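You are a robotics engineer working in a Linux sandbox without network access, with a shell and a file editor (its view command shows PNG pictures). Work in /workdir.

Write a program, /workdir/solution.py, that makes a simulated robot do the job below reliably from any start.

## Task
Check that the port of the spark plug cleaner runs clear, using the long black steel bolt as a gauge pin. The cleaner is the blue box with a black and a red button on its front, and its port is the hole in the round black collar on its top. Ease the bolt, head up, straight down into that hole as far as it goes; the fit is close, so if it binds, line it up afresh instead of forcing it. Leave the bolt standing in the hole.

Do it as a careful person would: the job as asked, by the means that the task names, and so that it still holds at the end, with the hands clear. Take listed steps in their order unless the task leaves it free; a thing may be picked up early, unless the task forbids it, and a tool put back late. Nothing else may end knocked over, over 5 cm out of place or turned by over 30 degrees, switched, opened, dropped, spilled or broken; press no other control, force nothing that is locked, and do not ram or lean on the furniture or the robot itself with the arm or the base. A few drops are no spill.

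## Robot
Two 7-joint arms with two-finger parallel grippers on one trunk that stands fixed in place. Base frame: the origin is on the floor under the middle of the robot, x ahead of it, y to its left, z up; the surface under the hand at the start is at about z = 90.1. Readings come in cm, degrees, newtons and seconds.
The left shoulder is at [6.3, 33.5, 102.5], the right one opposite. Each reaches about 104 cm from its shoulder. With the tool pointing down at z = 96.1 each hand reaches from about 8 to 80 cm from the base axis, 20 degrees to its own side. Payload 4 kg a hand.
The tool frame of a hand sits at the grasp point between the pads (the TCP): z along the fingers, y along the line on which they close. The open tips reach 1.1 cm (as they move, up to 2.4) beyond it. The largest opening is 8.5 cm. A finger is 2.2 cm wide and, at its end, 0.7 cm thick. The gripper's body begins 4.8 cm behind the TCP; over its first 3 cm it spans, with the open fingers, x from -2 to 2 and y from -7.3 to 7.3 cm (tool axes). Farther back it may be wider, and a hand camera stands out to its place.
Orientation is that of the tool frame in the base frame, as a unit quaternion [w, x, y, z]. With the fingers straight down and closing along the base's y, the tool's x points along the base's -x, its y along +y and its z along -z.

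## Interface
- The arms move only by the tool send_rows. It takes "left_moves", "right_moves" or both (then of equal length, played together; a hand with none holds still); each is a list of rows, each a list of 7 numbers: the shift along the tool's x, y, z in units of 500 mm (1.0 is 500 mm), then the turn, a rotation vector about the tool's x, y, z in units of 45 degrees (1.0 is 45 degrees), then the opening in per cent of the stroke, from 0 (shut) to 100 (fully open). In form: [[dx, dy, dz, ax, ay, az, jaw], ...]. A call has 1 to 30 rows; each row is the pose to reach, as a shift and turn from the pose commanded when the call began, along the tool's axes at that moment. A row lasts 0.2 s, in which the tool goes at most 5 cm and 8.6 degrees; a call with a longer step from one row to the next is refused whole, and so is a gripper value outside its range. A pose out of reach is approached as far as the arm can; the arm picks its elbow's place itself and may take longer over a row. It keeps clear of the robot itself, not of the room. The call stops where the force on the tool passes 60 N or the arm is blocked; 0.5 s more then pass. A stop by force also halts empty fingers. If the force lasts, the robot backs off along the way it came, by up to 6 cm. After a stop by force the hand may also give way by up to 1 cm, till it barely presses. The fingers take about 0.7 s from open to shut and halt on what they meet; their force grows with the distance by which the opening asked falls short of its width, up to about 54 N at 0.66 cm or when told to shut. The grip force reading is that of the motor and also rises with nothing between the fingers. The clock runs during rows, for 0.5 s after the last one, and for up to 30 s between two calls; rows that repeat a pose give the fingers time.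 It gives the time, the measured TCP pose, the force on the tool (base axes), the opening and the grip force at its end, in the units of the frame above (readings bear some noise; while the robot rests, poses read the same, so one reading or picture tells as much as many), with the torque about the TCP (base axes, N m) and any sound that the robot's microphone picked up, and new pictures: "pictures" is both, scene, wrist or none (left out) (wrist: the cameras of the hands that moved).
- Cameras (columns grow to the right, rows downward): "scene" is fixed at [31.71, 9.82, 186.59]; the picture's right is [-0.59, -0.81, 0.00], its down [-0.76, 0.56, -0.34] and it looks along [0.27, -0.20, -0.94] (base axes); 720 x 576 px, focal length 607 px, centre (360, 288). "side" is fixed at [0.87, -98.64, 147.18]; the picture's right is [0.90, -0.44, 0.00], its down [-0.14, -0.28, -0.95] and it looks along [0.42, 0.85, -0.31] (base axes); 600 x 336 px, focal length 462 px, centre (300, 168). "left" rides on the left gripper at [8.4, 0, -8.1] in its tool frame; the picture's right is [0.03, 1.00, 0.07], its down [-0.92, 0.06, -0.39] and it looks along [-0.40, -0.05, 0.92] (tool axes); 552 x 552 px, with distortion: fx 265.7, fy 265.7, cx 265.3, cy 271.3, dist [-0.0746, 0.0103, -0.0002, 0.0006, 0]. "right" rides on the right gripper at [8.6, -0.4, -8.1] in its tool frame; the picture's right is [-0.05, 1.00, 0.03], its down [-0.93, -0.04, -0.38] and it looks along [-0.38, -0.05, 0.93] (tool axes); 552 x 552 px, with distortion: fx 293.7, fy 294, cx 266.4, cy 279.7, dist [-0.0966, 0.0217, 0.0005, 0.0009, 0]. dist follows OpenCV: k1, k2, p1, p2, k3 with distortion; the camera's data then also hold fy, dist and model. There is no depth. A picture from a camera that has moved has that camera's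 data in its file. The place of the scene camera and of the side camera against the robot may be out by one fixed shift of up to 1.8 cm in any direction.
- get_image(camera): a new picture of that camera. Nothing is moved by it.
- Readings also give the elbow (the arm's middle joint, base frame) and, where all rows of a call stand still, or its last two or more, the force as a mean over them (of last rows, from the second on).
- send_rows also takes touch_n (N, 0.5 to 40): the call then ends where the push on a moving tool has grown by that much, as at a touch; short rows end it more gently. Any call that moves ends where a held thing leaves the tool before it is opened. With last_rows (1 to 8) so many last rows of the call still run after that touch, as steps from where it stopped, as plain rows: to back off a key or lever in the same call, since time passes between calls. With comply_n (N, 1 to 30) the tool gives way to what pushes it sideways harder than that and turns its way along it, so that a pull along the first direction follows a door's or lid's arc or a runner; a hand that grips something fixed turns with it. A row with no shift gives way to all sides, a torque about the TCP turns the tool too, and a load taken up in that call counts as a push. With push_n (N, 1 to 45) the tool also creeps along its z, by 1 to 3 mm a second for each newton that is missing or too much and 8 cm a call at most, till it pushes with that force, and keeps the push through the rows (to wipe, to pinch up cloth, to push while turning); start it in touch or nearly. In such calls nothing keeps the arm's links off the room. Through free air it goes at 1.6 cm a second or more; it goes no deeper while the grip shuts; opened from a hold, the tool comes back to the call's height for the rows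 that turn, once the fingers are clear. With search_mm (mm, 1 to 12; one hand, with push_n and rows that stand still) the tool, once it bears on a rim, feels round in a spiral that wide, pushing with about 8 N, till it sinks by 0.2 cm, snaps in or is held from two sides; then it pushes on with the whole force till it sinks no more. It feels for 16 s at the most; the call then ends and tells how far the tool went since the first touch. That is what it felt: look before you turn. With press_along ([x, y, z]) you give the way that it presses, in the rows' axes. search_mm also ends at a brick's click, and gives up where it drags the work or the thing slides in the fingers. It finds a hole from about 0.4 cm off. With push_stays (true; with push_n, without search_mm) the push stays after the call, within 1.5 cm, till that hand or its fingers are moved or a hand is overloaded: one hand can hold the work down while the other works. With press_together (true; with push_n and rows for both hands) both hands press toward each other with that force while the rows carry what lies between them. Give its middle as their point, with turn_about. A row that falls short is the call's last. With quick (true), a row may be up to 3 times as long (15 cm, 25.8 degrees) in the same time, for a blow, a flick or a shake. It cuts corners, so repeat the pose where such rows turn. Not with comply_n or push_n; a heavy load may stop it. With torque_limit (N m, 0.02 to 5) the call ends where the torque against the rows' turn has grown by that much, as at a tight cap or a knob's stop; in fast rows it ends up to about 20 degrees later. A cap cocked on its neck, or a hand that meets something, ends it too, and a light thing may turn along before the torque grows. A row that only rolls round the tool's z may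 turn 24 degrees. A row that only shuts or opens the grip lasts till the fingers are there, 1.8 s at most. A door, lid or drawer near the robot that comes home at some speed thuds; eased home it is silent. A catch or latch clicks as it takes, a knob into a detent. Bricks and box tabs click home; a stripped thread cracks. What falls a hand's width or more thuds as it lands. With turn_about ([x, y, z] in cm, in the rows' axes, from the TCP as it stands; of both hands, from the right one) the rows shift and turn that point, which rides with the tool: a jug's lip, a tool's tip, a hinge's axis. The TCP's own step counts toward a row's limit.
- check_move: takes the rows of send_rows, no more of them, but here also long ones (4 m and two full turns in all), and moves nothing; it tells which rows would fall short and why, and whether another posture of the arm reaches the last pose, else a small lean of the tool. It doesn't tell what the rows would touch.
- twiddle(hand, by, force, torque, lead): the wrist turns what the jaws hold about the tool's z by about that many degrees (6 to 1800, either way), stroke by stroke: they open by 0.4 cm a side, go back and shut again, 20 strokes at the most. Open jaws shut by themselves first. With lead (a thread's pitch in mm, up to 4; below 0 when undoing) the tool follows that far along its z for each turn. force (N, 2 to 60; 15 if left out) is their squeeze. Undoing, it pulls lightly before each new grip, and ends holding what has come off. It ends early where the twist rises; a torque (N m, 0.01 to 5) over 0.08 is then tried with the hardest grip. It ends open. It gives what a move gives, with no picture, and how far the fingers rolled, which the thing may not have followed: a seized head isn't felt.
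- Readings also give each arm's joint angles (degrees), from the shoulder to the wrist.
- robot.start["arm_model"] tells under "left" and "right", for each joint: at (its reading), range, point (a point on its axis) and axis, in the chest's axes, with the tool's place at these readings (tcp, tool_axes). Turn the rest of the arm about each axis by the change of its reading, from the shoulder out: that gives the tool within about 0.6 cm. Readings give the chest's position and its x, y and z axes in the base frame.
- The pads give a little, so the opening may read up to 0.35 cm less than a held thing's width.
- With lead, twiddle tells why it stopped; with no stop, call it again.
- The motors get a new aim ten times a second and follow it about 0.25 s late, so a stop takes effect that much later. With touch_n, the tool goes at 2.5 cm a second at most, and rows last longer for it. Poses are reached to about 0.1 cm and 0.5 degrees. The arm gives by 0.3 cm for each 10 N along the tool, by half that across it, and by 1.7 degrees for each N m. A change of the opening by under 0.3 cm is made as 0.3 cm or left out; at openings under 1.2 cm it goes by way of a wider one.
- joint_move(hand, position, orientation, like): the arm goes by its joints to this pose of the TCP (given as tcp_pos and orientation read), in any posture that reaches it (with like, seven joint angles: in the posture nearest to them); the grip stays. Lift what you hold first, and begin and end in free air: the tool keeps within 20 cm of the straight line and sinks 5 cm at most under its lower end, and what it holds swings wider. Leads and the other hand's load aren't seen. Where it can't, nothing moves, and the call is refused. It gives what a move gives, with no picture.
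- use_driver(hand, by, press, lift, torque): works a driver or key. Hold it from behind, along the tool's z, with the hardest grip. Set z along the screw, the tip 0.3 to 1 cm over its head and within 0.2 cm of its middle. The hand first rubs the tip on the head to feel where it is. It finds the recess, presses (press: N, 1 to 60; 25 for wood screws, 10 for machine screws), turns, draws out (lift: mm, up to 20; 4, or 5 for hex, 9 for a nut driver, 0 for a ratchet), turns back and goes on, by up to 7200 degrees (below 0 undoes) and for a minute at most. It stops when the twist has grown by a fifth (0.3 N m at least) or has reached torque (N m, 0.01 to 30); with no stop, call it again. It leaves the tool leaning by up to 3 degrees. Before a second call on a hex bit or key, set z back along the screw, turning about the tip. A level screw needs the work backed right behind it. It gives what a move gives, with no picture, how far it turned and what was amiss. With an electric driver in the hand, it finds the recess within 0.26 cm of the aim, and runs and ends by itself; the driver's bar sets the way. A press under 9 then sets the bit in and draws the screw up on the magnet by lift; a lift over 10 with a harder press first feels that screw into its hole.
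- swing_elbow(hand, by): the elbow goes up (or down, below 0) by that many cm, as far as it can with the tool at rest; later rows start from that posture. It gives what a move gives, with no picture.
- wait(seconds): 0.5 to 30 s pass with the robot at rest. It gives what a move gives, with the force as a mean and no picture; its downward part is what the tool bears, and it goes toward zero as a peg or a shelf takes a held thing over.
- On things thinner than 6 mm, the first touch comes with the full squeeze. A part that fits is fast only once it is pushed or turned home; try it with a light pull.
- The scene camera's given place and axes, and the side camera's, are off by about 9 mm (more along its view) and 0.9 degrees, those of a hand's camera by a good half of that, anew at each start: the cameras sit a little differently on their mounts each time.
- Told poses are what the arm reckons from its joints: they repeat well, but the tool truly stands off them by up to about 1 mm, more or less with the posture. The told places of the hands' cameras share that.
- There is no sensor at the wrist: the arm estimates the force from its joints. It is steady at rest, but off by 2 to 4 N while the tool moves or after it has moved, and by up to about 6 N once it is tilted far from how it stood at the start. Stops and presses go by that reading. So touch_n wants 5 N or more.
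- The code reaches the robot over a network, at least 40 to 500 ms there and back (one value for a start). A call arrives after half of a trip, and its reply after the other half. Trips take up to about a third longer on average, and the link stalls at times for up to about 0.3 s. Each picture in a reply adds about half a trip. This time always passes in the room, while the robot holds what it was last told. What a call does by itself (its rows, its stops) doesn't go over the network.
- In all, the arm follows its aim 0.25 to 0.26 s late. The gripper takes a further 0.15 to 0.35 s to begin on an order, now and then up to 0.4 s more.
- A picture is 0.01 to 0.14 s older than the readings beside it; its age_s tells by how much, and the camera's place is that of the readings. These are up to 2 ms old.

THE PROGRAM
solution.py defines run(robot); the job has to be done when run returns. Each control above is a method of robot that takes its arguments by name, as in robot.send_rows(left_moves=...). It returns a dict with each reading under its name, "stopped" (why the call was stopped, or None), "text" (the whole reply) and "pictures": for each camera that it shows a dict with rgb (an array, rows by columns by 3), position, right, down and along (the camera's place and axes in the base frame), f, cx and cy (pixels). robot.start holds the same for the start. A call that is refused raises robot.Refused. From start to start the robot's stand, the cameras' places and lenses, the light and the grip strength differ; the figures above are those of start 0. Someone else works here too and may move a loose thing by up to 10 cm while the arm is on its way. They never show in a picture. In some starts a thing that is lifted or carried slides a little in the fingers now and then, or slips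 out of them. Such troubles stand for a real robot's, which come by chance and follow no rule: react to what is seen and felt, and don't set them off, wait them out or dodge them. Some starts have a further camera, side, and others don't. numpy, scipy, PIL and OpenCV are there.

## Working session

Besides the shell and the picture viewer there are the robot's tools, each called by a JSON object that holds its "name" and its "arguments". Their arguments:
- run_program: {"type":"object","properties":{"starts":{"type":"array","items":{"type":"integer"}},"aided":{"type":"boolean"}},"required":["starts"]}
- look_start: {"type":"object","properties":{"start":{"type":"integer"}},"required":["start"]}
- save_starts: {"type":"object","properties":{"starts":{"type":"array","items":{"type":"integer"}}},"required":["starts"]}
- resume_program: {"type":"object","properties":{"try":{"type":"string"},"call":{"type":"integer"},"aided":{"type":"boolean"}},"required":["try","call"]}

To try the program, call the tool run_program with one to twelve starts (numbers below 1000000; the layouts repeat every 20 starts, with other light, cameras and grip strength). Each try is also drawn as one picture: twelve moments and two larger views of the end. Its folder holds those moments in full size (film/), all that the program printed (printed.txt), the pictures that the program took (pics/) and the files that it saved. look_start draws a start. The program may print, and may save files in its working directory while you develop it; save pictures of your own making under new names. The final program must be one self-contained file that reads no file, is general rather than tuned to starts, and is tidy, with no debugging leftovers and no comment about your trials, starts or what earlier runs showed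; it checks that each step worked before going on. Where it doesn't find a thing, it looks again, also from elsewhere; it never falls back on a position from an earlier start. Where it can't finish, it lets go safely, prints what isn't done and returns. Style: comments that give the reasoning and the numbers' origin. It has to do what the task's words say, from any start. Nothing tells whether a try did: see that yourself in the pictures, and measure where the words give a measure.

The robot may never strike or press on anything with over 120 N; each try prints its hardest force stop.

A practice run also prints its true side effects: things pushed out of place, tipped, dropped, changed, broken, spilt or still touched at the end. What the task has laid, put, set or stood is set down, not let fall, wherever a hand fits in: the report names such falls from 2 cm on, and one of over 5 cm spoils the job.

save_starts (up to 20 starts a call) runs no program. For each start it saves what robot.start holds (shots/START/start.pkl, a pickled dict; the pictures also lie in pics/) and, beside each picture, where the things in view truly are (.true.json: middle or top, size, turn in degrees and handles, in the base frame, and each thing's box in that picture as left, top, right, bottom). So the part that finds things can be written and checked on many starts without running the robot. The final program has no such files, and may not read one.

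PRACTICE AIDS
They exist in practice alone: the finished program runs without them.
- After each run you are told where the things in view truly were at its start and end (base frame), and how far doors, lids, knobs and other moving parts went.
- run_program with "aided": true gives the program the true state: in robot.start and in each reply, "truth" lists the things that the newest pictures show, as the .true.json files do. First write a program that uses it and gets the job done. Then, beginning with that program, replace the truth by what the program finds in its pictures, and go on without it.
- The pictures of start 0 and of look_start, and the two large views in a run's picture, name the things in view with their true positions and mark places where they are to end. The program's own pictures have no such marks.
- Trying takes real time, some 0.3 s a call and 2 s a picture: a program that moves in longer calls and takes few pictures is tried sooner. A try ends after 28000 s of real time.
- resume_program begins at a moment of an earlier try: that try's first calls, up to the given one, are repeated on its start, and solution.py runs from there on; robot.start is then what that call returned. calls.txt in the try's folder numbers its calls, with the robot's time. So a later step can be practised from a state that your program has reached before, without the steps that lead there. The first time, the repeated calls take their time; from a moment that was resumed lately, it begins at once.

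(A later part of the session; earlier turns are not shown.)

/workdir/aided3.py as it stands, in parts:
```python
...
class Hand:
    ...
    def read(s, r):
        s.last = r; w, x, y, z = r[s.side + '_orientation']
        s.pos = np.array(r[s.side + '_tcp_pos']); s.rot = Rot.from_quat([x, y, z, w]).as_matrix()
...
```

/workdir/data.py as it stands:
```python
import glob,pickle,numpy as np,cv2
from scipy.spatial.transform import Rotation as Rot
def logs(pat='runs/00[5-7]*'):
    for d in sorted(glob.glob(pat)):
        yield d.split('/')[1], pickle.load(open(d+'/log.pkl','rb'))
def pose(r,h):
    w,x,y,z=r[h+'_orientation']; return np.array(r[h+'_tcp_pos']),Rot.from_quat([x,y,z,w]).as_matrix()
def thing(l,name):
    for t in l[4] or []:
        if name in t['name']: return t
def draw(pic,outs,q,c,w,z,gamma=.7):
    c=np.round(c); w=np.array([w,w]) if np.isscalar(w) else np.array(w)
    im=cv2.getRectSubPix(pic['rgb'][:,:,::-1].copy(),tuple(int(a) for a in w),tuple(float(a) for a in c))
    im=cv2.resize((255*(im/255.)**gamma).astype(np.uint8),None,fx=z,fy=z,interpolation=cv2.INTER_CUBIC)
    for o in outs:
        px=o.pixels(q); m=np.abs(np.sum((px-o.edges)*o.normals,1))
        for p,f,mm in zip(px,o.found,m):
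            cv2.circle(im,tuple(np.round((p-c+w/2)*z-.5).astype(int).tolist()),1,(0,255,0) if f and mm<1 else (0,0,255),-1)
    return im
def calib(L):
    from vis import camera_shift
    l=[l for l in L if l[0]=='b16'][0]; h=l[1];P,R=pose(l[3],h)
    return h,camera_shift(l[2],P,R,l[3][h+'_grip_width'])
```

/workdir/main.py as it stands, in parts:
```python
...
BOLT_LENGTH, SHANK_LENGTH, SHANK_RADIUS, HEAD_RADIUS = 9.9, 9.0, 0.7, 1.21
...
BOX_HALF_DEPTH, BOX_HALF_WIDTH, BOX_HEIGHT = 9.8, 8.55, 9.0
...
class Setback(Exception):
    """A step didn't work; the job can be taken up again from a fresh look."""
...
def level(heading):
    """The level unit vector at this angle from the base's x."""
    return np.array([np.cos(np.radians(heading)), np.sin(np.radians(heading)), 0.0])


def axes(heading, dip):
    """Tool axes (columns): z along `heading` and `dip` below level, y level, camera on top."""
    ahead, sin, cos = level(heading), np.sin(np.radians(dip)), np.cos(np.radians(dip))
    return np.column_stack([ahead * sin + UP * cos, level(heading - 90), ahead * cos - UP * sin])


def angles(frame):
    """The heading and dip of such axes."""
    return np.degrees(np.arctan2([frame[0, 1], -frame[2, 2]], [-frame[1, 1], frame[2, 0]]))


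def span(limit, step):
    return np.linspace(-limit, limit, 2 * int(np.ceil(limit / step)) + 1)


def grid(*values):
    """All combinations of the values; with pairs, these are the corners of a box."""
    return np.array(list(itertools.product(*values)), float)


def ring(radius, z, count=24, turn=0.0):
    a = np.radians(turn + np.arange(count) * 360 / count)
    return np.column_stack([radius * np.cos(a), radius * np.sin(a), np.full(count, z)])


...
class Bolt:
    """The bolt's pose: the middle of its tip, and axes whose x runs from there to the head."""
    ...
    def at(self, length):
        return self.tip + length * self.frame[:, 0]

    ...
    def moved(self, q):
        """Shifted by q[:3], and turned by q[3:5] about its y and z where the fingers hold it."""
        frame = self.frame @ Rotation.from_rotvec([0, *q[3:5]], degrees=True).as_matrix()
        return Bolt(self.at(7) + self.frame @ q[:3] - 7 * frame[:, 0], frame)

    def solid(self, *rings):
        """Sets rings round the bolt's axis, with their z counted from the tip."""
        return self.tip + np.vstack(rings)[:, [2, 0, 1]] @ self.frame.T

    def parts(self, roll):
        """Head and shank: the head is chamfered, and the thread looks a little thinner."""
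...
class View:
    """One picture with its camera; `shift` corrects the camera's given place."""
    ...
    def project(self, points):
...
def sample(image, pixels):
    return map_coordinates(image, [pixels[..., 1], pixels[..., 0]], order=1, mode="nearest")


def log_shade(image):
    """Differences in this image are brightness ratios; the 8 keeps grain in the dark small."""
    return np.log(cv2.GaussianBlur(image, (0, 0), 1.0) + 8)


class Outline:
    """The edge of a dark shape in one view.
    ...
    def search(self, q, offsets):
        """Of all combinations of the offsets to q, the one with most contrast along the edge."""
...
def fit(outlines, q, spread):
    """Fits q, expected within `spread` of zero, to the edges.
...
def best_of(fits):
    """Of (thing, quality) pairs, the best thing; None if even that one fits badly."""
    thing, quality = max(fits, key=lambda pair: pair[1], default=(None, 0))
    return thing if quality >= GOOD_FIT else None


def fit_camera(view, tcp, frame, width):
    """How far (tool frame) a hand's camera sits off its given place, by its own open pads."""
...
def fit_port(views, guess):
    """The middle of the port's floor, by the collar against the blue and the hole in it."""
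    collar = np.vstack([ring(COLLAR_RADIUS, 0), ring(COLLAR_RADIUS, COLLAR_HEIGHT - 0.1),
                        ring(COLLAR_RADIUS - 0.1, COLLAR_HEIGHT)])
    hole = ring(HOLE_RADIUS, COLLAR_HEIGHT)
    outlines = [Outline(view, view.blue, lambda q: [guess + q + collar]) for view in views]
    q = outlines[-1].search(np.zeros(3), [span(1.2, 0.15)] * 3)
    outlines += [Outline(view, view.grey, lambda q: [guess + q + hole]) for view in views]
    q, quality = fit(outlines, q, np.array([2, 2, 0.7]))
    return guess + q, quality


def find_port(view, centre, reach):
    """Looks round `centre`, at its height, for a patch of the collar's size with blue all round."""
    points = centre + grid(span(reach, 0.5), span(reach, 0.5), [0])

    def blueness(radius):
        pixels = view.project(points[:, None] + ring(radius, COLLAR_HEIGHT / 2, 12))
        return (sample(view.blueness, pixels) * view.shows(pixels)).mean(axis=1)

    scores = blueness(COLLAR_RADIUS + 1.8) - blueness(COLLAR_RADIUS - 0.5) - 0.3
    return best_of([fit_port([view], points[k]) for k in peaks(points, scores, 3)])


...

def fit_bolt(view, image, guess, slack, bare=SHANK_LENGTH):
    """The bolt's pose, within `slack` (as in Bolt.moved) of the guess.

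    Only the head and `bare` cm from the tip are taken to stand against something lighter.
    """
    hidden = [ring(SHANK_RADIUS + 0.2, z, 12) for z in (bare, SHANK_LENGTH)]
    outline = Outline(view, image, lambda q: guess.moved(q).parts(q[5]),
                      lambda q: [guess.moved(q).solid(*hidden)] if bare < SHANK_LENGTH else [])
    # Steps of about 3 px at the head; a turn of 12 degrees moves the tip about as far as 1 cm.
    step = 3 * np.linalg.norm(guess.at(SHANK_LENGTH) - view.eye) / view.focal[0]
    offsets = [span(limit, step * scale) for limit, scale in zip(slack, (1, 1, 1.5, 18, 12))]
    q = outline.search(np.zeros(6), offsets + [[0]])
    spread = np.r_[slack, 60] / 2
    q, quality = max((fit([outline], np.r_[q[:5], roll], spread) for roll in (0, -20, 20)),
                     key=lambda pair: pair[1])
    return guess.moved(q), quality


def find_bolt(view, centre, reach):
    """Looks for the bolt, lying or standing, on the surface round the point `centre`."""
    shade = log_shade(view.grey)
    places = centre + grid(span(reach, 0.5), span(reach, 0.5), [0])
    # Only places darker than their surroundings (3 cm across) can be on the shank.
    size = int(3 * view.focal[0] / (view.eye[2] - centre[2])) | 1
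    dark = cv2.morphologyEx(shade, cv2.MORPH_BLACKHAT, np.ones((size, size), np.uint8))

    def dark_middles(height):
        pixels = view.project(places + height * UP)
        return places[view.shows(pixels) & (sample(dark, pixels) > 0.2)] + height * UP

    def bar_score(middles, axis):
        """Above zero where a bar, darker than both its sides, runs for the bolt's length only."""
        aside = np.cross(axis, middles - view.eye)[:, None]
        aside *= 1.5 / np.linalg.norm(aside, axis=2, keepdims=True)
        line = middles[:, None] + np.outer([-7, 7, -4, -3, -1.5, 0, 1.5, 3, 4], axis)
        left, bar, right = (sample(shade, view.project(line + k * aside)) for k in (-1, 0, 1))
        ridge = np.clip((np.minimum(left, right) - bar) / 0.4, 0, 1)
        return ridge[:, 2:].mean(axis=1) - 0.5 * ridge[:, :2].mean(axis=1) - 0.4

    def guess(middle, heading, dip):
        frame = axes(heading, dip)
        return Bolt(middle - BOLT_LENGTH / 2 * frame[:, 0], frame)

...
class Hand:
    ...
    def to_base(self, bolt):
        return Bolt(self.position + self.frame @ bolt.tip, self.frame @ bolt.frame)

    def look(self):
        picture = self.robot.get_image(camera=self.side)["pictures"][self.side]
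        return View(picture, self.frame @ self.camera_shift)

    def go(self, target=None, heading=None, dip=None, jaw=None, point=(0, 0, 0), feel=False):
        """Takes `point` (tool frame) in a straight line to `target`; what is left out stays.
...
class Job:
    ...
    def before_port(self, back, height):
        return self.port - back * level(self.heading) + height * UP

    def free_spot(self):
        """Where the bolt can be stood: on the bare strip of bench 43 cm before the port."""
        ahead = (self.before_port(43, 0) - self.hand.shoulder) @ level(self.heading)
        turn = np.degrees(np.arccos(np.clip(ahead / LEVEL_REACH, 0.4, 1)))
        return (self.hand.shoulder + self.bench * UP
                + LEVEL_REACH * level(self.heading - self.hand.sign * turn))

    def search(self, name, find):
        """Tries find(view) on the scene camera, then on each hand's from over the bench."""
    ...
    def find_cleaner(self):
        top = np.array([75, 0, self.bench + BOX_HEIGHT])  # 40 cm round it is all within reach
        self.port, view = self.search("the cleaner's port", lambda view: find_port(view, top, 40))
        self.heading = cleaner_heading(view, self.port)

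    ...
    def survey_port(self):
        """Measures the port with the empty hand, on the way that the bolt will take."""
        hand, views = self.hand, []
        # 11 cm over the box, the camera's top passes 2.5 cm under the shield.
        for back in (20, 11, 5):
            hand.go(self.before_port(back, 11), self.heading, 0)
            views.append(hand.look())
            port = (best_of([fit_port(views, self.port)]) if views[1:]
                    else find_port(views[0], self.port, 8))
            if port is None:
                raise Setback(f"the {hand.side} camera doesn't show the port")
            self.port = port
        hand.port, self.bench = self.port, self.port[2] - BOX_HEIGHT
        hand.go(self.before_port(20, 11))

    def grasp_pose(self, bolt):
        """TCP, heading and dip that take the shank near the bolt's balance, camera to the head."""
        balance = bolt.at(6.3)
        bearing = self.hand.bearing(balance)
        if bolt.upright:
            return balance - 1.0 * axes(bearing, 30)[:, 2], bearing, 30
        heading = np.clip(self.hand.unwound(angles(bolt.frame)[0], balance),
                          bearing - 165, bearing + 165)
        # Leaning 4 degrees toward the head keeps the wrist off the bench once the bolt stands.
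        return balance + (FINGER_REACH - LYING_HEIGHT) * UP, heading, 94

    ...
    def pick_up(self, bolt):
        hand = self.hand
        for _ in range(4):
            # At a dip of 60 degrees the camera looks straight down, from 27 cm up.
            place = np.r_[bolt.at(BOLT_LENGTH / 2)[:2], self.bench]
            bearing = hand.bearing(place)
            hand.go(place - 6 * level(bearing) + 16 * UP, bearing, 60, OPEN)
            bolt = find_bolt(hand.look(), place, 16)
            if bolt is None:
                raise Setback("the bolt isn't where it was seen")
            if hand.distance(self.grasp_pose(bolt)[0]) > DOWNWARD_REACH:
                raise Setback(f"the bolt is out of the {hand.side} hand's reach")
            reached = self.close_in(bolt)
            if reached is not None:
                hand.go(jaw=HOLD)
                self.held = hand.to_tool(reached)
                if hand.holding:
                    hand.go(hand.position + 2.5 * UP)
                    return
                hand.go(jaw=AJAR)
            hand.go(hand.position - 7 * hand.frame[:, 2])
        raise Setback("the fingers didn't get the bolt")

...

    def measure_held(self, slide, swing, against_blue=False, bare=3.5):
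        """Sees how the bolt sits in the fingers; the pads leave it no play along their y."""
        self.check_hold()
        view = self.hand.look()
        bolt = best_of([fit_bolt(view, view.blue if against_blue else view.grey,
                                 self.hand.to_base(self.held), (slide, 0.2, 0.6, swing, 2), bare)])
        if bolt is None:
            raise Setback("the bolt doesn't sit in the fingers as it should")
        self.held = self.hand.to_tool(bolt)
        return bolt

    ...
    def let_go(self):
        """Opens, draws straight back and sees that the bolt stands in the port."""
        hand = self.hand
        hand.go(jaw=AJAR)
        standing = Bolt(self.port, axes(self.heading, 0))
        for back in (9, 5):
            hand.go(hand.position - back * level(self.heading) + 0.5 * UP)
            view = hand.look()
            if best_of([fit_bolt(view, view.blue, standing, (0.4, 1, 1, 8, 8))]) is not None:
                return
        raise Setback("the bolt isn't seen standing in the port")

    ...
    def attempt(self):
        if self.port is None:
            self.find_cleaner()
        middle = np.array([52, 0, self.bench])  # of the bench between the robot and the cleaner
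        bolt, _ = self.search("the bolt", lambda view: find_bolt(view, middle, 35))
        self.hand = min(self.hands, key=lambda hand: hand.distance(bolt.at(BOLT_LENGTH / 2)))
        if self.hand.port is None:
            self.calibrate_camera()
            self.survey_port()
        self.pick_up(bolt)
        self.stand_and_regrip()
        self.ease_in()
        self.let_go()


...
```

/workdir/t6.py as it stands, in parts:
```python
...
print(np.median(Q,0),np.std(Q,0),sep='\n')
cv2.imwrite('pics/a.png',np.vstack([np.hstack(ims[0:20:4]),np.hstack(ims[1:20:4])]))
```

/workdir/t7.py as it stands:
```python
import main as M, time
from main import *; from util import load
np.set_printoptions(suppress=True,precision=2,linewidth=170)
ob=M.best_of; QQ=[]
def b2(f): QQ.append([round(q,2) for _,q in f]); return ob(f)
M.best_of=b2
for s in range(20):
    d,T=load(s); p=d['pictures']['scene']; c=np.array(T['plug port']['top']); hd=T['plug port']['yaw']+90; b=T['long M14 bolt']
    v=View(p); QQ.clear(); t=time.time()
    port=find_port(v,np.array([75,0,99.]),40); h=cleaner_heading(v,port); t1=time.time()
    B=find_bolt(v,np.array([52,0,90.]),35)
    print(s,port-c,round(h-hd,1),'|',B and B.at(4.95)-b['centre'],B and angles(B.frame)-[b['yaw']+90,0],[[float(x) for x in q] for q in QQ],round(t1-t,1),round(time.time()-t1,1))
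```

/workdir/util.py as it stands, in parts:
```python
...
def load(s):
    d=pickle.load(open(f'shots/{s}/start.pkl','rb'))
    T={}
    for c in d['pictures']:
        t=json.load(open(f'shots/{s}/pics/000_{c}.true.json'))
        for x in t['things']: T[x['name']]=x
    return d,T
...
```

```bash
cd /workdir && python3 - <<'E'
s=open('main.py').read()
old=s[s.index("        ridge = np.clip((np.minimum(left"):s.index("    def guess(middle, heading, dip):")]
new='''        sides = np.minimum(left, right)
        beyond = np.clip((sides - bar)[:, :2] / 0.4, 0, 1)
        # The bolt is black throughout, so all of it is judged by its lightest place.
        along = np.tanh((sides[:, 2:] - bar[:, 2:].max(axis=1, keepdims=True)) / 0.4)
        return along.mean(axis=1) - 0.5 * beyond.mean(axis=1) - 0.3

'''
s=s.replace(old,new)
old=s[s.index("    outlines = [Outline(view, view.blue, lambda q: [guess + q + collar])"):s.index("def find_port")]
new='''
    def outlines(shape, channel):
        # q[3] frees the size by a few per cent, so that two views give the distance by parallax.
        return [Outline(view, getattr(view, channel),
                        lambda q: [guess + q[:3] + (1 + q[3]) * shape]) for view in views]

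    collars = outlines(collar, "blue")
    q = collars[0].search(np.zeros(4), [span(1.2, 0.15)] * 2 + [[0], [0]])
    q, quality = fit(collars + outlines(hole, "grey"), q, np.array([2, 2, 0.7, 0.03]))
    return guess + q[:3], quality


'''
s=s.replace(old,new)
old=s[s.index("        hand, views = self.hand, []\n"):s.index("    def grasp_pose")]
new='''        hand, views = self.hand, []
        hand.go(self.before_port(20, 11), self.heading, 0)
        port = find_port(hand.look(), self.port, 8)
        if port is not None:
            self.port = port
            # Close to where the bolt's tip will be in the picture, and from either side.
            for aside in (3.5, -3.5):
                hand.go(self.before_port(6, 11) + aside * level(self.heading + 90), self.heading, 0)
                views.append(hand.look())
            port = best_of([fit_port(views, port)])
        if port is None:
            raise Setback(f"the {hand.side} camera doesn't show the port")
        self.port = hand.port = port
        self.bench = port[2] - BOX_HEIGHT
        hand.go(self.before_port(20, 11))

'''
s=s.replace(old,new)
open('main.py','w').write(s)
E
python3 t7.py | cut -c1-170; cat > t8.py <<'E'
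import main as M, time
from main import *; from data import *
np.set_printoptions(suppress=True,precision=2,linewidth=170)
ob=M.best_of; QQ=[]
def b2(f): QQ.append([float(round(q,2)) for _,q in f]); return ob(f)
M.best_of=b2
for name,L in logs():
    l=[l for l in L if l[0]=='b16'][0]; h=l[1]; sh,g=fit_camera(View(l[2]),*pose(l[3],h),l[3][h+'_grip_width'])
    bench=[thing(l,'port') for l in L if thing(l,'port')][0]['top'][2]-9
    for l in L:
        b=thing(l,'bolt')
        if l[0] in ('b16','lost_scene','scene') and b:
            QQ.clear(); t=time.time()
            if l[0]=='b16': B=find_bolt(View(l[2],pose(l[3],h)[1]@sh),np.r_[b['centre'][:2],bench]+[1.1,.7,0],16)
            else: B=find_bolt(View(l[2]),np.array([52,0,bench]),35)
            print(name,round(g,2),l[0],round(b['centre'][2]-bench,1),b['tilt'],B and B.at(4.95)-b['centre'],B and np.round(angles(B.frame)-[b['yaw']+90,0]),QQ,round(time.time()-t,1))
E
python3 t8.py
```

```text
0 [-1.59  1.64 -0.26] 0.8 | [-0.67  1.25 -0.28] [ 1.17 87.77] [[1.0, 0.31, 0.19], [0.94, 0.8, 0.61, 0.47, 0.56, 0.48]] 0.3 1.4
1 [-0.37  0.11 -0.79] -0.3 | [-1.53 -0.07 -0.64] [-0.34 87.9 ] [[1.0, 0.3, 0.13], [0.9, 0.71, 0.63, 0.63, 0.52, 0.48]] 0.3 1.3
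2 [ 0.38 -0.33  1.01] -0.2 | [ 0.49 -0.44  0.72] [-0.07 87.59] [[1.0, 0.3, 0.24], [1.0, 0.79, 0.65, 0.59, 0.6, 0.76]] 0.2 1.3
3 [-1.03 -0.65 -0.68] -0.8 | [-2.01 -0.03 -0.39] [-0.94 88.01] [[1.0, 0.3, 0.2], [0.93, 0.76, 0.64, 0.65, 0.34, 0.38]] 0.3 1.4
4 [0.59 1.01 0.43] 1.0 | [0.54 0.57 0.47] [ 0.92 87.74] [[1.0, 0.34, 0.33], [0.5, 0.48, 1.0, 0.76, 0.51, 0.5]] 0.2 1.2
5 [1.12 0.22 0.43] -1.4 | [0.57 0.81 0.78] [-1.27 87.99] [[1.0, 0.19, 0.33], [0.46, 0.43, 1.0, 0.76, 0.54, 0.54]] 0.3 1.3
6 [-0.74  0.16  0.16] 0.7 | [-1.35  0.06  0.38] [-0.   87.95] [[1.0, 0.37, 0.25], [1.0, 0.8, 0.37, 0.42, 0.37, 0.34]] 0.3 1.3
7 [-1.02  1.43  0.87] 0.0 | [-0.81  1.43  0.67] [-0.2  87.77] [[1.0, 0.36, 0.22], [1.0, 0.79, 0.26, 0.35, 0.48, 0.48]] 0.2 1.2
8 [-0.05  1.51  0.38] -0.9 | [-0.7   2.01  0.69] [-0.99 87.91] [[1.0, 0.36, 0.23], [0.52, 0.54, 1.0, 0.72, 0.7, 0.71]] 0.2 1.2
9 [-2.05 -0.44  0.15] 0.3 | [-2.23 -0.45  0.1 ] [ 0.26 87.79] [[1.0, 0.43, 0.26], [0.8, 1.0, 0.61, 0.58, 0.62, 0.67]] 0.2 1.1
10 [ 0.32  1.53 -0.63] -1.1 | [-0.79  1.54 -0.38] [-0.58 88.23] [[0.99, 0.32, 0.14], [0.93, 0.75, 0.32, 0.42, 0.47, 0.52]] 0.2 1.3
11 [ 1.43  0.5  -0.75] 0.5 | [ 0.48  0.33 -0.65] [ 0.58 87.82] [[1.0, 0.37, 0.48], [0.78, 1.0, 0.74, 0.74, 0.37, 0.46]] 0.2 1.2
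12 [1.65 0.1  0.58] 1.1 | [ 1.78 -0.55  0.47] [ 0.85 87.74] [[1.0, 0.3, 0.12], [1.0, 0.8, 0.34, 0.34, 0.56, 0.6]] 0.2 1.2
13 [-3.3  -0.25  0.98] 0.1 | [-3.92 -0.15  1.29] [ 0.16 88.08] [[1.0, 0.38, 0.11], [0.77, 1.0, 0.6, 0.75, 0.76, 0.71]] 0.2 1.2
14 [ 0.17 -0.65 -0.66] 0.6 | [-0.95 -0.58 -0.45] [-0.09 87.91] [[1.0, 0.22, 0.27], [0.76, 0.96, 0.55, 0.54, 0.43, 0.48]] 0.3 1.4
15 [ 0.85  1.44 -0.52] -1.1 | [ 0.73  2.01 -0.69] [-1.34 87.7 ] [[1.0, 0.36, 0.24], [0.55, 0.84, 1.0, 0.78, 0.57, 0.64]] 0.2 1.3
16 [0.24 0.39 0.03] 1.0 | [-0.   -0.09  0.  ] [ 0.31 87.79] [[1.0, 0.38, 0.37], [0.8, 1.0, 0.55, 0.55, 0.33, 0.44]] 0.2 1.2
17 [ 1.45  0.19 -0.39] -0.1 | [ 1.57  0.08 -0.41] [-0.05 87.75] [[1.0, 0.22, 0.36], [1.0, 0.78, 0.66, 0.63, 0.61, 0.53]] 0.2 1.3
18 [-0.9  -1.19  0.92] -0.5 | [-1.17 -0.83  1.13] [-0.56 87.86] [[1.0, 0.3, 0.26], [0.79, 1.0, 0.52, 0.47, 0.42, 0.3]] 0.2 1.4
19 [1.44 1.83 0.41] 0.9 | [1.41 1.39 0.29] [ 0.89 87.75] [[1.0, 0.29, 0.33], [0.79, 1.0, 0.54, 0.52, 0.43, 0.52]] 0.3 1.3
005_start25 1.0 b16 0.9 92 [ 0.08 -0.1   0.  ] [-0. 88.] [[1.0, 0.57]] 0.5
005_start29 1.0 b16 0.9 92 [-0.06  0.13  0.07] [ 0. 88.] [[0.68, 1.0]] 0.5
005_start32 1.0 b16 0.9 92 [ 0.1  -0.01 -0.09] [-0. 88.] [[1.0, 0.61, 0.49, 0.51, 0.44, 0.43]] 1.2
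005_start34 1.0 b16 0.9 92 [-0.04 -0.07  0.07] [ 0. 88.] [[1.0, 0.69, 0.47, 0.43]] 0.8
005_start41 0.91 b16 0.9 92 [ 0.1   0.16 -0.04] [-0. 88.] [[1.0, 0.64]] 0.5
005_start48 0.95 b16 0.9 92 [ 0.08  0.2  -0.18] [-0. 88.] [[1.0, 0.69, 0.52, 0.4, 0.44, 0.47]] 1.2
006_start103 1.0 b16 0.9 92 [ 0.11  0.09 -0.03] [-0. 88.] [[1.0, 0.69, 0.46, 0.45]] 0.8
006_start103 1.0 lost_scene 0.9 93 [ 0.49 -3.3   0.21] [-4. 88.] [[0.93, 0.78, 0.59, 0.63, 0.4, 0.43]] 1.2
006_start103 1.0 b16 0.9 93 [-0.21  0.18  0.39] [-5. 88.] [[0.96, 0.68]] 0.4
006_start103 1.0 lost_scene 0.9 93 [ 0.49 -3.3   0.22] [-4. 88.] [[0.93, 0.78, 0.64, 0.67, 0.59, 0.51]] 1.3
006_start103 1.0 b16 0.9 93 [-0.03  0.13  0.02] [-1. 88.] [[0.79, 0.45]] 0.4
006_start103 1.0 lost_scene 0.9 93 [ 0.48 -3.32  0.16] [-5. 88.] [[0.93, 0.78, 0.63, 0.65, 0.43, 0.43]] 1.3
006_start104 0.99 b16 0.9 92 [ 0.13  0.1  -0.12] [ 0. 88.] [[1.0, 0.68, 0.4, 0.43]] 0.8
006_start104 0.99 lost_scene 13.9 137 None None [[0.53, 0.52, 0.52, 0.54, 0.46, 0.46], [0.44, 0.4, 0.31]] 1.8
006_start106 0.98 b16 0.9 92 [-0.26  0.12  0.07] [-0. 88.] [[1.0, 0.73]] 0.4
006_start107 0.88 b16 0.9 92 [-0.08  0.11 -0.11] [-0. 88.] [[1.0, 0.55, 0.45, 0.41]] 0.9
006_start110 0.98 b16 0.9 92 [-0.    0.02 -0.03] [-0. 88.] [[1.0, 0.7]] 0.4
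006_start111 0.99 b16 0.9 92 [ 0.17 -0.06 -0.16] [ 1. 88.] [[0.65, 1.0, 0.57, 0.55]] 0.8
006_start113 1.0 b16 0.9 92 [ 0.06 -0.01  0.15] [ 0. 88.] [[1.0, 0.64, 0.34, 0.39]] 0.8
006_start113 1.0 lost_scene 0.9 94 [ 0.17 -1.31  0.1 ] [-1. 88.] [[1.0, 0.76, 0.69, 0.66, 0.52, 0.49]] 1.1
006_start113 1.0 b16 0.9 94 [ 0.02 -0.09 -0.06] [-2. 88.] [[1.0, 0.74]] 0.4
006_start115 0.99 b16 0.9 92 [ 0.02  0.01 -0.1 ] [-0. 88.] [[1.0, 0.63, 0.28, 0.25]] 0.8
006_start115 0.99 lost_scene 0.8 93 [1.37 1.15 0.28] [-184.   88.] [[0.75, 1.0, 0.38, 0.48, 0.28, 0.34]] 1.1
006_start115 0.99 b16 0.8 93 [-0.04  0.07 -0.1 ] [-184.   88.] [[0.7, 1.0]] 0.4
006_start25 0.99 b16 0.9 92 [ 0.11 -0.05 -0.05] [-0. 88.] [[1.0, 0.58]] 0.4
006_start32 0.98 b16 0.9 92 [ 0.15  0.03 -0.04] [-0. 88.] [[1.0, 0.57]] 0.4
006_start32 0.98 lost_scene 0.9 93 [0.82 1.56 0.4 ] [-5. 88.] [[1.0, 0.75, 0.59, 0.47, 0.58, 0.58]] 1.1
006_start32 0.98 b16 0.9 93 [0.1  0.18 0.03] [-5. 88.] [[1.0, 0.66]] 0.4
007_start104 0.94 scene 0.9 92 None None [[0.54, 0.52, 0.49, 0.59, 0.52, 0.49], [0.4, 0.4, 0.53]] 1.6
007_start104 0.94 b16 0.9 92 [ 0.14  0.11 -0.06] [ 1. 88.] [[1.0, 0.64, 0.41, 0.43]] 0.7
007_start106 0.98 scene 0.9 92 [ 0.37 -0.95  0.16] [-1. 88.] [[1.0, 0.8, 0.75, 0.6, 0.39, 0.37]] 1.1
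007_start106 0.98 b16 0.9 92 [-0.14  0.23  0.  ] [-1. 88.] [[1.0, 0.67]] 0.4
007_start113 0.99 scene 0.9 92 [ 0.14 -1.19  0.24] [ 1. 88.] [[0.78, 1.0, 0.75, 0.63, 0.63, 0.63]] 1.1
007_start113 0.99 b16 0.9 92 [0.09 0.05 0.12] [ 0. 88.] [[1.0, 0.66, 0.34, 0.41]] 0.8
007_start113 0.99 lost_scene 0.9 93 [ 0.26 -1.26  0.17] [-184.   88.] [[0.78, 1.0, 0.71, 0.62, 0.44, 0.39]] 1.2
007_start113 0.99 b16 0.9 93 [-0.15 -0.13  0.07] [-185.   88.] [[0.76, 1.0, 0.45, 0.36, 0.36, 0.39]] 1.2
007_start113 0.99 lost_scene 5.0 0 [ 29.19 -19.39  -4.3 ] [-160.   88.] [[0.52, 0.51, 0.68, 0.63, 0.43, 0.37]] 1.1
007_start115 0.98 scene 0.9 92 [1.22 1.21 0.36] [ 0. 88.] [[0.52, 0.59, 1.0, 0.76, 0.49, 0.4]] 1.1
007_start115 0.98 b16 0.9 92 [-0.    0.04 -0.17] [-0. 88.] [[1.0, 0.61, 0.41, 0.43]] 0.8
007_start32 0.98 scene 0.9 92 [0.8  1.55 0.47] [-0. 88.] [[1.0, 0.77, 0.57, 0.53, 0.62, 0.56]] 1.1
007_start32 0.98 b16 0.9 92 [ 0.11  0.02 -0.1 ] [ 0. 88.] [[1.0, 0.6]] 0.4
```

```bash
cd /workdir && cat > t9.py <<'E'
import main as M
from main import *; from data import *; from util import load
ob=M.best_of; QQ=[]
def b2(f): QQ.extend(f); return ob(f)
M.best_of=b2
P=[[l for l in L if l[0]=='scene'][0][2] for n,L in logs('runs/007_start104')]+[[l for l in L if l[0]=='lost_scene'][1][2] for n,L in logs('runs/007_start113')]+[load(s)[0]['pictures']['scene'] for s in (15,8)]
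ims=[]
for p in P:
    QQ.clear(); v=View(p); find_bolt(v,np.array([52,0,90.]),35); im=p['rgb'][:,:,::-1].copy()
    for i,(b,q) in enumerate(QQ):
        a,c=[tuple(np.round(v.project(b.at(k))).astype(int).tolist()) for k in (0,9.9)]
        cv2.line(im,a,c,(0,255,0) if i<6 else (0,128,255),1); cv2.putText(im,'%.2f'%q,c,0,.45,(0,255,255),1)
    ims.append(im)
cv2.imwrite('pics/a.png',np.vstack([np.hstack(ims[:2]),np.hstack(ims[2:])]))
E
python3 t9.py
```

```text
(no output)
```

View /workdir/pics/a.png

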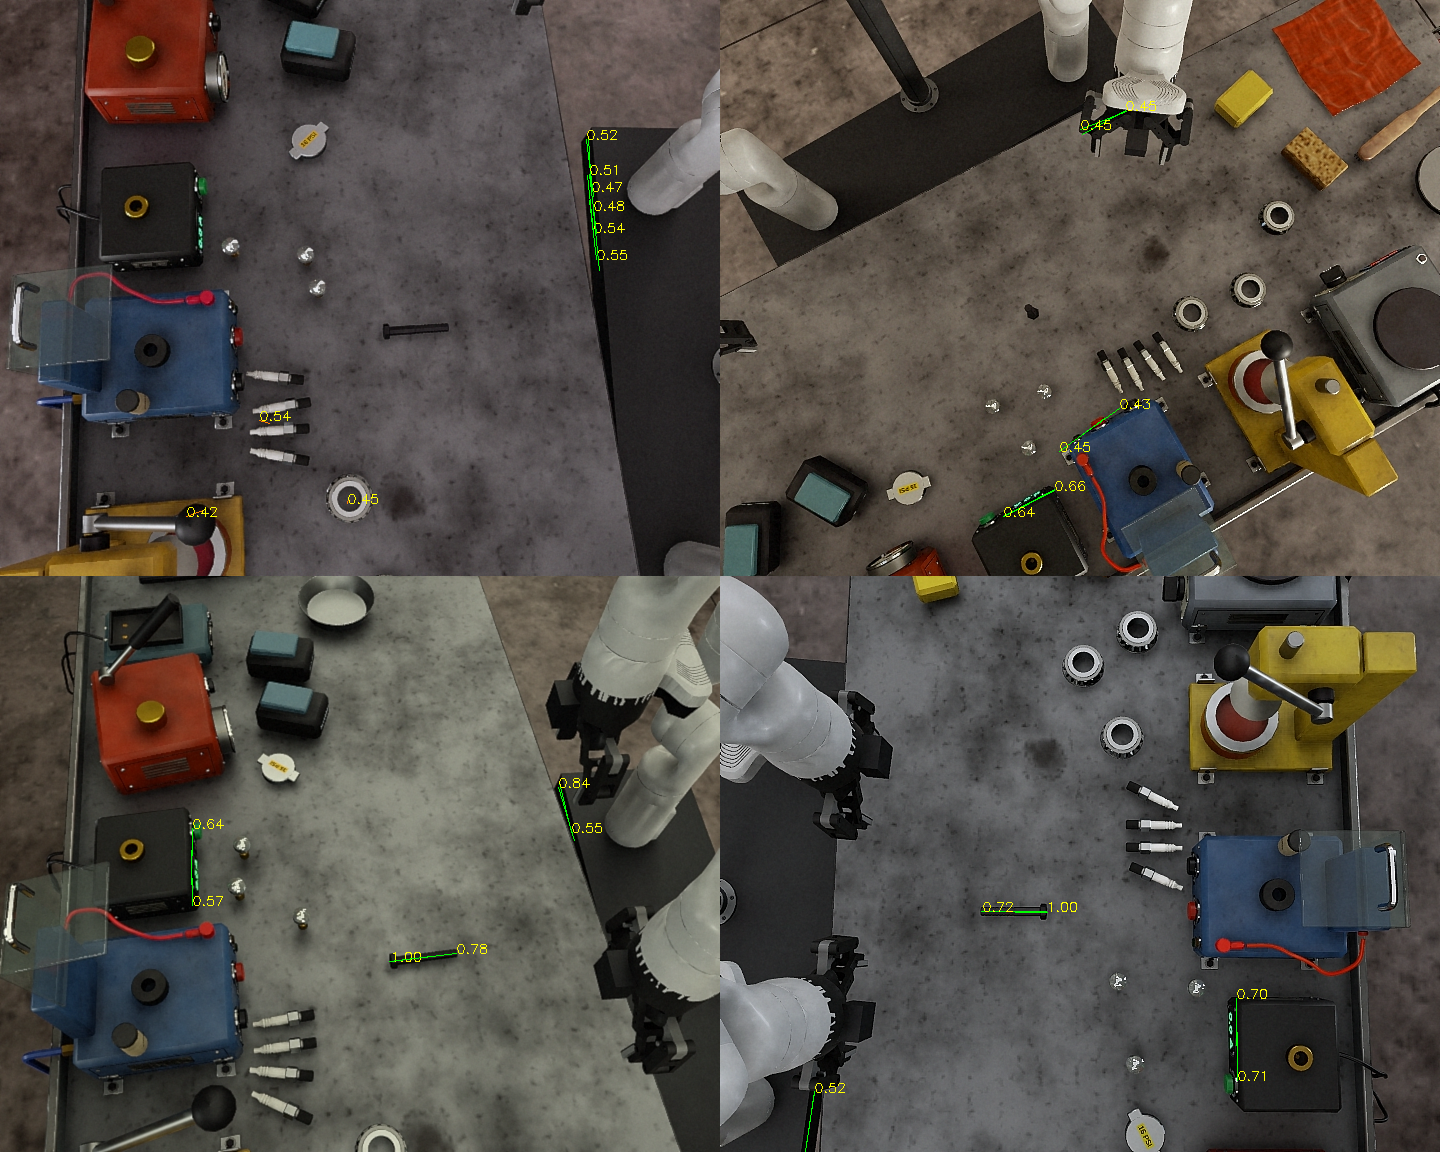

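```bash
cd /workdir && python3 - <<'E'
s=open('main.py').read()
def rep(a,b):
    global s
    assert s.count(a)==1,(a,s.count(a)); s=s.replace(a,b)
rep('''def find_bolt(view, centre, reach):
    """Looks for the bolt, lying or standing, on the surface round the point `centre`."""
    shade = log_shade(view.grey)
    places = centre + grid(span(reach, 0.5), span(reach, 0.5), [0])
''','''def find_bolt(view, places):
    """Looks for the bolt, lying or standing, with its middle over one of these places."""
    shade = log_shade(view.grey)
    # All that is under half as bright as the bench counts as equally black.
    shade = np.maximum(shade, np.median(sample(shade, view.project(places))) - 0.75)
''')
rep("(view.eye[2] - centre[2])","(view.eye[2] - places[0, 2])")
rep("0.5 * beyond.mean(axis=1) - 0.3","0.6 * beyond.mean(axis=1) - 0.25")
rep('''def find_port(view, centre, reach):
    """Looks round `centre`, at its height, for a patch of the collar's size with blue all round."""
    points = centre + grid(span(reach, 0.5), span(reach, 0.5), [0])

''','''def find_port(view, points):
    """Looks at these points for a patch of the collar's size with blue all round it."""
''')
rep('''def ring(''','''def square(centre, reach):
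    """Level points, half a centimetre apart, round the centre."""
    return centre + grid(span(reach, 0.5), span(reach, 0.5), [0])


def ring(''')
rep("find_port(hand.look(), self.port, 8)","find_port(hand.look(), square(self.port, 8))")
rep('''        top = np.array([75, 0, self.bench + BOX_HEIGHT])  # 40 cm round it is all within reach
        self.port, view = self.search("the cleaner's port", lambda view: find_port(view, top, 40))''','''        tops = square([75, 0, self.bench + BOX_HEIGHT], 40)  # all that the arms can reach
        self.port, view = self.search("the cleaner's port", lambda view: find_port(view, tops))''')
rep("find_bolt(hand.look(), place, 16)","find_bolt(hand.look(), self.open_bench(place, 16))")
rep('''        middle = np.array([52, 0, self.bench])  # of the bench between the robot and the cleaner
        bolt, _ = self.search("the bolt", lambda view: find_bolt(view, middle, 35))''','''        places = self.open_bench(self.before_port(37, 0), 40)
        bolt, _ = self.search("the bolt", lambda view: find_bolt(view, places))''')
rep('''    def free_spot(self):''','''    def open_bench(self, centre, reach):
        """Places round the centre that lie on the bench and a hand's breadth from the machines."""
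        places = square([*centre[:2], self.bench], reach)
        back = (self.port - places) @ level(self.heading)
        return places[(back > 17) & (back < 60)]

    def free_spot(self):''')
open('main.py','w').write(s)
E
cat > t8.py <<'E'
import main as M, time
from main import *; from data import *
np.set_printoptions(suppress=True,precision=2,linewidth=170)
ob=M.best_of; QQ=[]
def b2(f): QQ.append([float(round(q,2)) for _,q in f]); return ob(f)
M.best_of=b2
for name,L in logs():
    port=np.array([thing(l,'port') for l in L if thing(l,'port')][0]['top']); bench=port[2]-9
    for l in L:
        b=thing(l,'bolt')
        if l[0] in ('lost_scene','scene','lost') and b:
            QQ.clear(); t=time.time(); pl=square(port-[37,0,9],40); pl=pl[(port[0]-pl[:,0]>17)&(port[0]-pl[:,0]<60)]
            B=find_bolt(View(l[2]),pl)
            print(name,l[0],b['centre']-port,b['tilt'],B and B.at(4.95)-b['centre'],QQ,round(time.time()-t,1))
E
python3 t8.py
cat > t10.py <<'E'
import main as M, time
from main import *; from data import *
np.set_printoptions(suppress=True,precision=2,linewidth=170)
for name,L in logs('runs/00[67]*'):
    l=[l for l in L if l[0]=='b16'][0]; h=l[1]; sh,g=fit_camera(View(l[2]),*pose(l[3],h),l[3][h+'_grip_width'])
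    port=np.array([thing(l,'port') for l in L if thing(l,'port')][0]['top'])
    for l in L:
        b=thing(l,'bolt')
        if not b or l[1]!=h: continue
        P,R=pose(l[3],h); v=View(l[2],R@sh); t=time.time()
        if l[0] in ('up','stood'):
            F=R@Rotation.from_euler('y',6.2,degrees=True).as_matrix(); B,g=fit_bolt(v,v.grey,Bolt(P+R@[0,0,1.55]-6.4*F[:,0],F),(1,.2,.6,20,2),3.5)
        elif l[0] in ('near','in') and name[:3]=='007':
            B,g=fit_bolt(v,v.blue,Bolt(P+R@[-7.6,0,.9],R@Rotation.from_euler('y',3,degrees=True).as_matrix()),(.8,.2,.6,4,2),3.5 if l[0]=='near' else 0)
        elif l[0]=='end':
            B,g=fit_bolt(v,v.blue,Bolt(port,axes(0,0)),(0.4,1,1,8,8))
        else: continue
        print(name,l[0],'err',R.T@(B.at(4.95)-b['centre']),'tilt',180-b['tilt'],round(np.degrees(np.arccos(B.frame[2,0])),1),'q',round(g,2),round(time.time()-t,1))
E
python3 t10.py
```

```text
005_start25 lost [-24.4  -4.3  -8.1] 93 [-0.93  2.7   0.42] [[0.47, 0.39, 0.98, 0.81, 0.43, 0.48]] 1.1
005_start32 lost [-36.3  -8.6  -8.1] 92 [0.78 1.55 0.43] [[0.78, 1.0, 0.39, 0.37, 0.51, 0.57]] 1.1
006_start103 lost [-35.    3.5  -8.1] 93 [-1.36  0.66  0.2 ] [[0.89, 0.75]] 0.4
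006_start103 lost_scene [-35.    3.5  -8.1] 93 [ 0.49 -3.31  0.19] [[0.93, 0.78]] 0.4
006_start103 lost [-35.    3.5  -8.1] 93 [-0.76  0.44 -0.58] [[0.94, 0.74]] 0.4
006_start103 lost_scene [-35.    3.5  -8.1] 93 [ 0.48 -3.32  0.19] [[0.93, 0.78]] 0.4
006_start103 lost [-35.    3.5  -8.1] 93 [-0.96  0.85 -0.08] [[0.88, 0.72, 0.34, 0.28]] 0.7
006_start103 lost_scene [-35.    3.5  -8.1] 93 [ 0.48 -3.32  0.17] [[0.93, 0.78]] 0.4
006_start104 lost [2.8 0.4 4.9] 137 [-63.64  -6.31 -13.13] [[0.67, 0.69, 0.24, 0.34, 0.35, 0.18]] 1.0
006_start104 lost_scene [2.8 0.4 4.9] 137 [-58.24  10.27  -8.92] [[0.44, 0.44, 0.39, 0.46, 0.57, 0.49], [0.61, 0.4, 0.31]] 1.6
006_start113 lost [-37.   -0.8  -8.1] 94 [-0.66  0.29 -0.13] [[0.76, 0.96, 0.24, 0.19, 0.34, 0.43]] 1.1
006_start113 lost_scene [-37.   -0.8  -8.1] 94 [ 0.17 -1.31  0.1 ] [[1.0, 0.76, 0.43, 0.27]] 0.6
006_start115 lost [-31.2 -16.6  -8.2] 93 [-0.3   0.34 -0.3 ] [[0.79, 1.0, 0.44, 0.43, 0.33, 0.23]] 1.0
006_start115 lost_scene [-31.2 -16.6  -8.2] 93 [1.37 1.15 0.31] [[0.74, 1.0]] 0.4
006_start32 lost [-36.4  -6.3  -8.1] 93 [ 0.66 -0.1  -0.1 ] [[1.0, 0.68]] 0.4
006_start32 lost_scene [-36.4  -6.3  -8.1] 93 [0.82 1.56 0.37] [[1.0, 0.75]] 0.4
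007_start104 scene [-36.6  -5.3  -8.1] 92 [ 1.23 -0.88 -0.1 ] [[1.0, 0.79]] 0.3
007_start106 scene [-37.   -1.2  -8.1] 92 [ 0.37 -0.94  0.17] [[1.0, 0.82]] 0.4
007_start113 scene [-37.    0.4  -8.1] 92 [ 0.17 -1.19  0.23] [[1.0, 0.78]] 0.3
007_start113 lost [-30.5  -3.9  -8.1] 93 [-0.37  0.54 -0.04] [[0.72, 1.0, 0.32, 0.43]] 0.7
007_start113 lost_scene [-30.5  -3.9  -8.1] 93 [ 0.27 -1.26  0.14] [[0.78, 1.0, 0.36, 0.35, 0.45, 0.33]] 1.0
007_start113 lost [-33.7  -0.9  -4. ] 0 [ 0.5  -3.16 -3.85] [[0.73, 0.64, 0.37, 0.43]] 0.7
007_start113 lost_scene [-33.7  -0.9  -4. ] 0 [ 0.67 -1.2  -0.07] [[0.38, 0.47, 0.41, 0.33], [0.66, 0.45, 0.75]] 1.2
007_start115 scene [-36.7  -5.   -8.1] 92 [1.22 1.21 0.37] [[1.0, 0.76]] 0.4
007_start32 scene [-36.6  -5.9  -8.1] 92 [0.81 1.55 0.44] [[1.0, 0.75]] 0.4
006_start103 up err [ 9.81  8.21 12.01] tilt 87 14.3 q 0.31 0.4
006_start103 up err [-23.37   5.21  -2.5 ] tilt 87 63.6 q 0.42 0.3
006_start103 up err [  1.88   5.08 -22.04] tilt 87 6.3 q 0.27 0.3
006_start104 up err [ 0.13 -0.05  0.04] tilt 0 0.7 q 0.93 0.6
006_start106 up err [15.39 -2.52  1.6 ] tilt 87 7.3 q 0.39 0.6
006_start106 end err [ 22.46 -10.65  33.7 ] tilt 87 8.1 q 0.27 0.2
006_start107 up err [-0.11  0.04 -0.01] tilt 0 0.5 q 0.91 1.6
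006_start107 end err [ 0.03 -0.06  0.71] tilt 0 7.8 q 0.76 0.6
006_start110 up err [ 0.1   0.2  -0.05] tilt 0 0.4 q 0.96 0.5
006_start111 up err [ 0.07 -0.01  0.04] tilt 0 1.4 q 0.75 0.4
006_start111 end err [0.12 0.13 0.88] tilt 0 7.9 q 0.85 0.2
006_start113 up err [ 0.04 -0.01  0.26] tilt 1 0.9 q 0.87 0.5
006_start113 end err [0.1  0.05 0.92] tilt 0 7.7 q 0.88 0.3
006_start115 up err [ 0.67 -0.19 -0.63] tilt 2 4.5 q 0.56 0.5
006_start115 up err [13.47 -8.01  3.83] tilt 87 15.4 q 0.3 0.5
006_start115 end err [ 12.57 -28.58  21.14] tilt 87 0.0 q 0.0 0.0
006_start25 up err [ 0.06 -0.06 -0.01] tilt 0 0.8 q 0.99 0.7
006_start25 end err [0.23 0.04 0.63] tilt 0 7.8 q 0.83 0.4
006_start32 up err [ 9.74 -0.01  2.14] tilt 87 14.2 q 0.32 0.5
006_start32 end err [17.79 22.73 26.49] tilt 87 0.0 q 0.0 0.0
007_start104 up err [ 0.14 -0.07 -0.08] tilt 1 1.4 q 0.93 0.6
007_start104 stood err [ 0.18 -0.04 -0.  ] tilt 1 1.7 q 0.78 0.4
007_start104 near err [ 0.08 -0.07 -0.  ] tilt 0 0.6 q 0.95 0.2
007_start104 in err [ 0.19  0.02 -0.25] tilt 0 1.5 q 0.96 0.2
007_start106 up err [ 0.18 -0.17 -0.36] tilt 0 3.2 q 0.49 0.5
007_start106 stood err [ 0.63 -0.09 -0.2 ] tilt 0 1.8 q 0.53 0.6
007_start106 near err [ 0.02 -0.08  0.05] tilt 5 5.7 q 1.0 0.2
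007_start106 in err [0.   0.   0.13] tilt 5 4.5 q 1.0 0.2
007_start106 end err [ 0.07 -0.26  0.72] tilt 0 9.0 q 0.79 0.3
007_start113 up err [-0.47 -0.14 -0.03] tilt 176 3.4 q 0.38 0.5
007_start113 stood err [ 0.07 -0.21 -0.19] tilt 176 4.8 q 0.3 0.5
007_start115 up err [0.12 0.02 0.07] tilt 0 0.3 q 0.97 0.5
007_start115 stood err [ 0.16  0.05 -0.03] tilt 0 0.5 q 0.78 0.5
007_start115 near err [0.15 0.08 0.01] tilt 0 0.5 q 1.0 0.2
007_start115 in err [ 0.14  0.08 -0.06] tilt 0 1.1 q 1.0 0.2
007_start115 end err [ 0.06 -0.08  0.88] tilt 0 7.7 q 0.8 0.5
007_start32 up err [ 0.   -0.04 -0.04] tilt 0 0.9 q 0.92 0.6
007_start32 stood err [ 0.11  0.03 -0.02] tilt 0 0.8 q 0.9 0.5
007_start32 near err [ 0.01 -0.01  0.02] tilt 6 5.8 q 0.99 0.2
007_start32 in err [-0.02 -0.02  0.08] tilt 6 5.4 q 0.98 0.2
007_start32 end err [4.42 1.96 3.66] tilt 88 8.8 q 0.13 0.4
```

```bash
cd /workdir && python3 - <<'E'
s=open('main.py').read()
def rep(a,b):
    global s
    assert s.count(a)==1,(a,s.count(a)); s=s.replace(a,b)
rep('''def fit_bolt(view, image, guess, slack, bare=SHANK_LENGTH):''','''def fit_bolt(view, image, guess, slack, hidden=()):''')
rep('''    Only the head and `bare` cm from the tip are taken to stand against something lighter.
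    """
    hidden = [ring(SHANK_RADIUS + 0.2, z, 12) for z in (bare, SHANK_LENGTH)]
''','''    `hidden` is a stretch of the shank (cm from the tip) that has black before or behind it.
    """
    sleeve = [ring(SHANK_RADIUS + 0.1, z, 12) for z in hidden]
''')
rep("[guess.moved(q).solid(*hidden)] if bare < SHANK_LENGTH else []","[guess.moved(q).solid(*sleeve)] if sleeve else []")
rep("against_blue=False, bare=3.5):","against_blue=False, bare=3.5):")
rep('''                                 self.hand.to_base(self.held), (slide, 0.2, 0.6, swing, 2), bare)])''','''                                 self.hand.to_base(self.held), (slide, 0.2, 0.6, swing, 2),
                                 hidden=(bare, SHANK_LENGTH))])''')
rep("standing, (0.4, 1, 1, 8, 8))])","standing, (0.4, 1, 1, 8, 8), (0, 4))])")
open('main.py','w').write(s)
E
cat >> data.py <<'E'
def over(pic,v,B,c,w=(121,241),z=2.3,gamma=.6,rolls=(0,)):
    im=draw(pic,[],0,c,w,z,gamma); c=np.round(c)
    for part in B.parts(getattr(B,'roll',0)):
        h=cv2.convexHull(((v.project(part)-c+np.array(w)/2)*z-.5).astype(np.float32))
        cv2.polylines(im,[np.round(h*8).astype(np.int32)],True,(0,255,0),1,cv2.LINE_AA,3)
    return im
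E
cat > t10.py <<'E'
import main as M, time
from main import *; from data import *
np.set_printoptions(suppress=True,precision=2,linewidth=170)
ims=[]
for name,L in logs('runs/00[567]*'):
    l=[l for l in L if l[0]=='b16'][0]; h=l[1]; sh,g=fit_camera(View(l[2]),*pose(l[3],h),l[3][h+'_grip_width'])
    port=np.array([thing(l,'port') for l in L if thing(l,'port')][0]['top'])
    for l in L:
        b=thing(l,'bolt')
        if not b or l[1]!=h or b['tilt']<120: continue
        P,R=pose(l[3],h); v=View(l[2],R@sh); t=time.time()
        if l[0] in ('up','stood'):
            F=R@Rotation.from_euler('y',6.2,degrees=True).as_matrix(); B,g=fit_bolt(v,v.grey,Bolt(P+R@[0,0,1.75]-6.4*F[:,0],F),(1,.2,.6,20,2),(3.5,9))
        elif l[0]=='end':
            B,g=fit_bolt(v,v.blue,Bolt(port,axes(0,0)),(0.4,1,1,8,8),(0,4))
        else: continue
        print(name,l[0],'err',R.T@(B.at(4.95)-b['centre']),'tilt',180-b['tilt'],round(np.degrees(np.arccos(B.frame[2,0])),1),'q',round(g,2),round(time.time()-t,1))
        if g<.8: ims.append(over(l[2],v,B,v.project(B.at(6))))
cv2.imwrite('pics/a.png',np.hstack(ims[:7]))
E
python3 t10.py
```

```text
005_start29 up err [ 0.1   0.   -0.01] tilt 0 0.3 q 0.74 0.4
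005_start34 up err [-0.08 -0.05 -0.06] tilt 1 0.8 q 0.95 0.5
005_start41 up err [ 0.14 -0.08  0.22] tilt 1 0.6 q 0.87 0.5
005_start48 up err [-0.01  0.04  0.07] tilt 0 0.7 q 0.91 0.3
006_start104 up err [ 0.14 -0.05  0.04] tilt 0 0.7 q 0.94 0.5
006_start107 up err [-0.11  0.04 -0.  ] tilt 0 0.5 q 0.91 1.7
006_start107 end err [-0.07 -0.07 -0.06] tilt 0 0.9 q 0.98 0.4
006_start110 up err [ 0.1   0.2  -0.05] tilt 0 0.4 q 0.96 0.6
006_start111 up err [ 0.03 -0.01  0.1 ] tilt 0 1.1 q 0.76 0.4
006_start111 end err [0.07 0.16 0.11] tilt 0 0.9 q 1.0 0.2
006_start113 up err [ 0.17 -0.04  0.1 ] tilt 1 1.3 q 0.83 0.5
006_start113 end err [0.02 0.04 0.5 ] tilt 0 2.7 q 1.0 0.2
006_start115 up err [ 0.83 -0.14 -0.9 ] tilt 2 6.0 q 0.53 0.6
006_start25 up err [ 0.05 -0.06 -0.  ] tilt 0 0.7 q 0.99 0.7
006_start25 end err [ 0.13  0.06 -0.1 ] tilt 0 0.3 q 1.0 0.3
007_start104 up err [ 0.13 -0.07 -0.07] tilt 1 1.3 q 0.94 0.5
007_start104 stood err [ 0.17 -0.04  0.01] tilt 1 1.6 q 0.78 0.4
007_start106 up err [ 0.12 -0.14 -0.23] tilt 0 2.1 q 0.48 0.5
007_start106 stood err [ 0.11  0.   -0.02] tilt 0 0.3 q 0.68 0.5
007_start106 end err [-0.07 -0.24  0.12] tilt 0 0.8 q 1.0 0.2
007_start115 up err [0.12 0.01 0.07] tilt 0 0.3 q 0.97 0.5
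007_start115 stood err [ 0.15  0.05 -0.02] tilt 0 0.5 q 0.8 0.5
007_start115 end err [ 0.05 -0.09  0.07] tilt 0 0.2 q 1.0 0.3
007_start32 up err [ 0.   -0.04 -0.03] tilt 0 0.8 q 0.93 0.6
007_start32 stood err [ 0.1   0.04 -0.01] tilt 0 0.7 q 0.9 0.6
```

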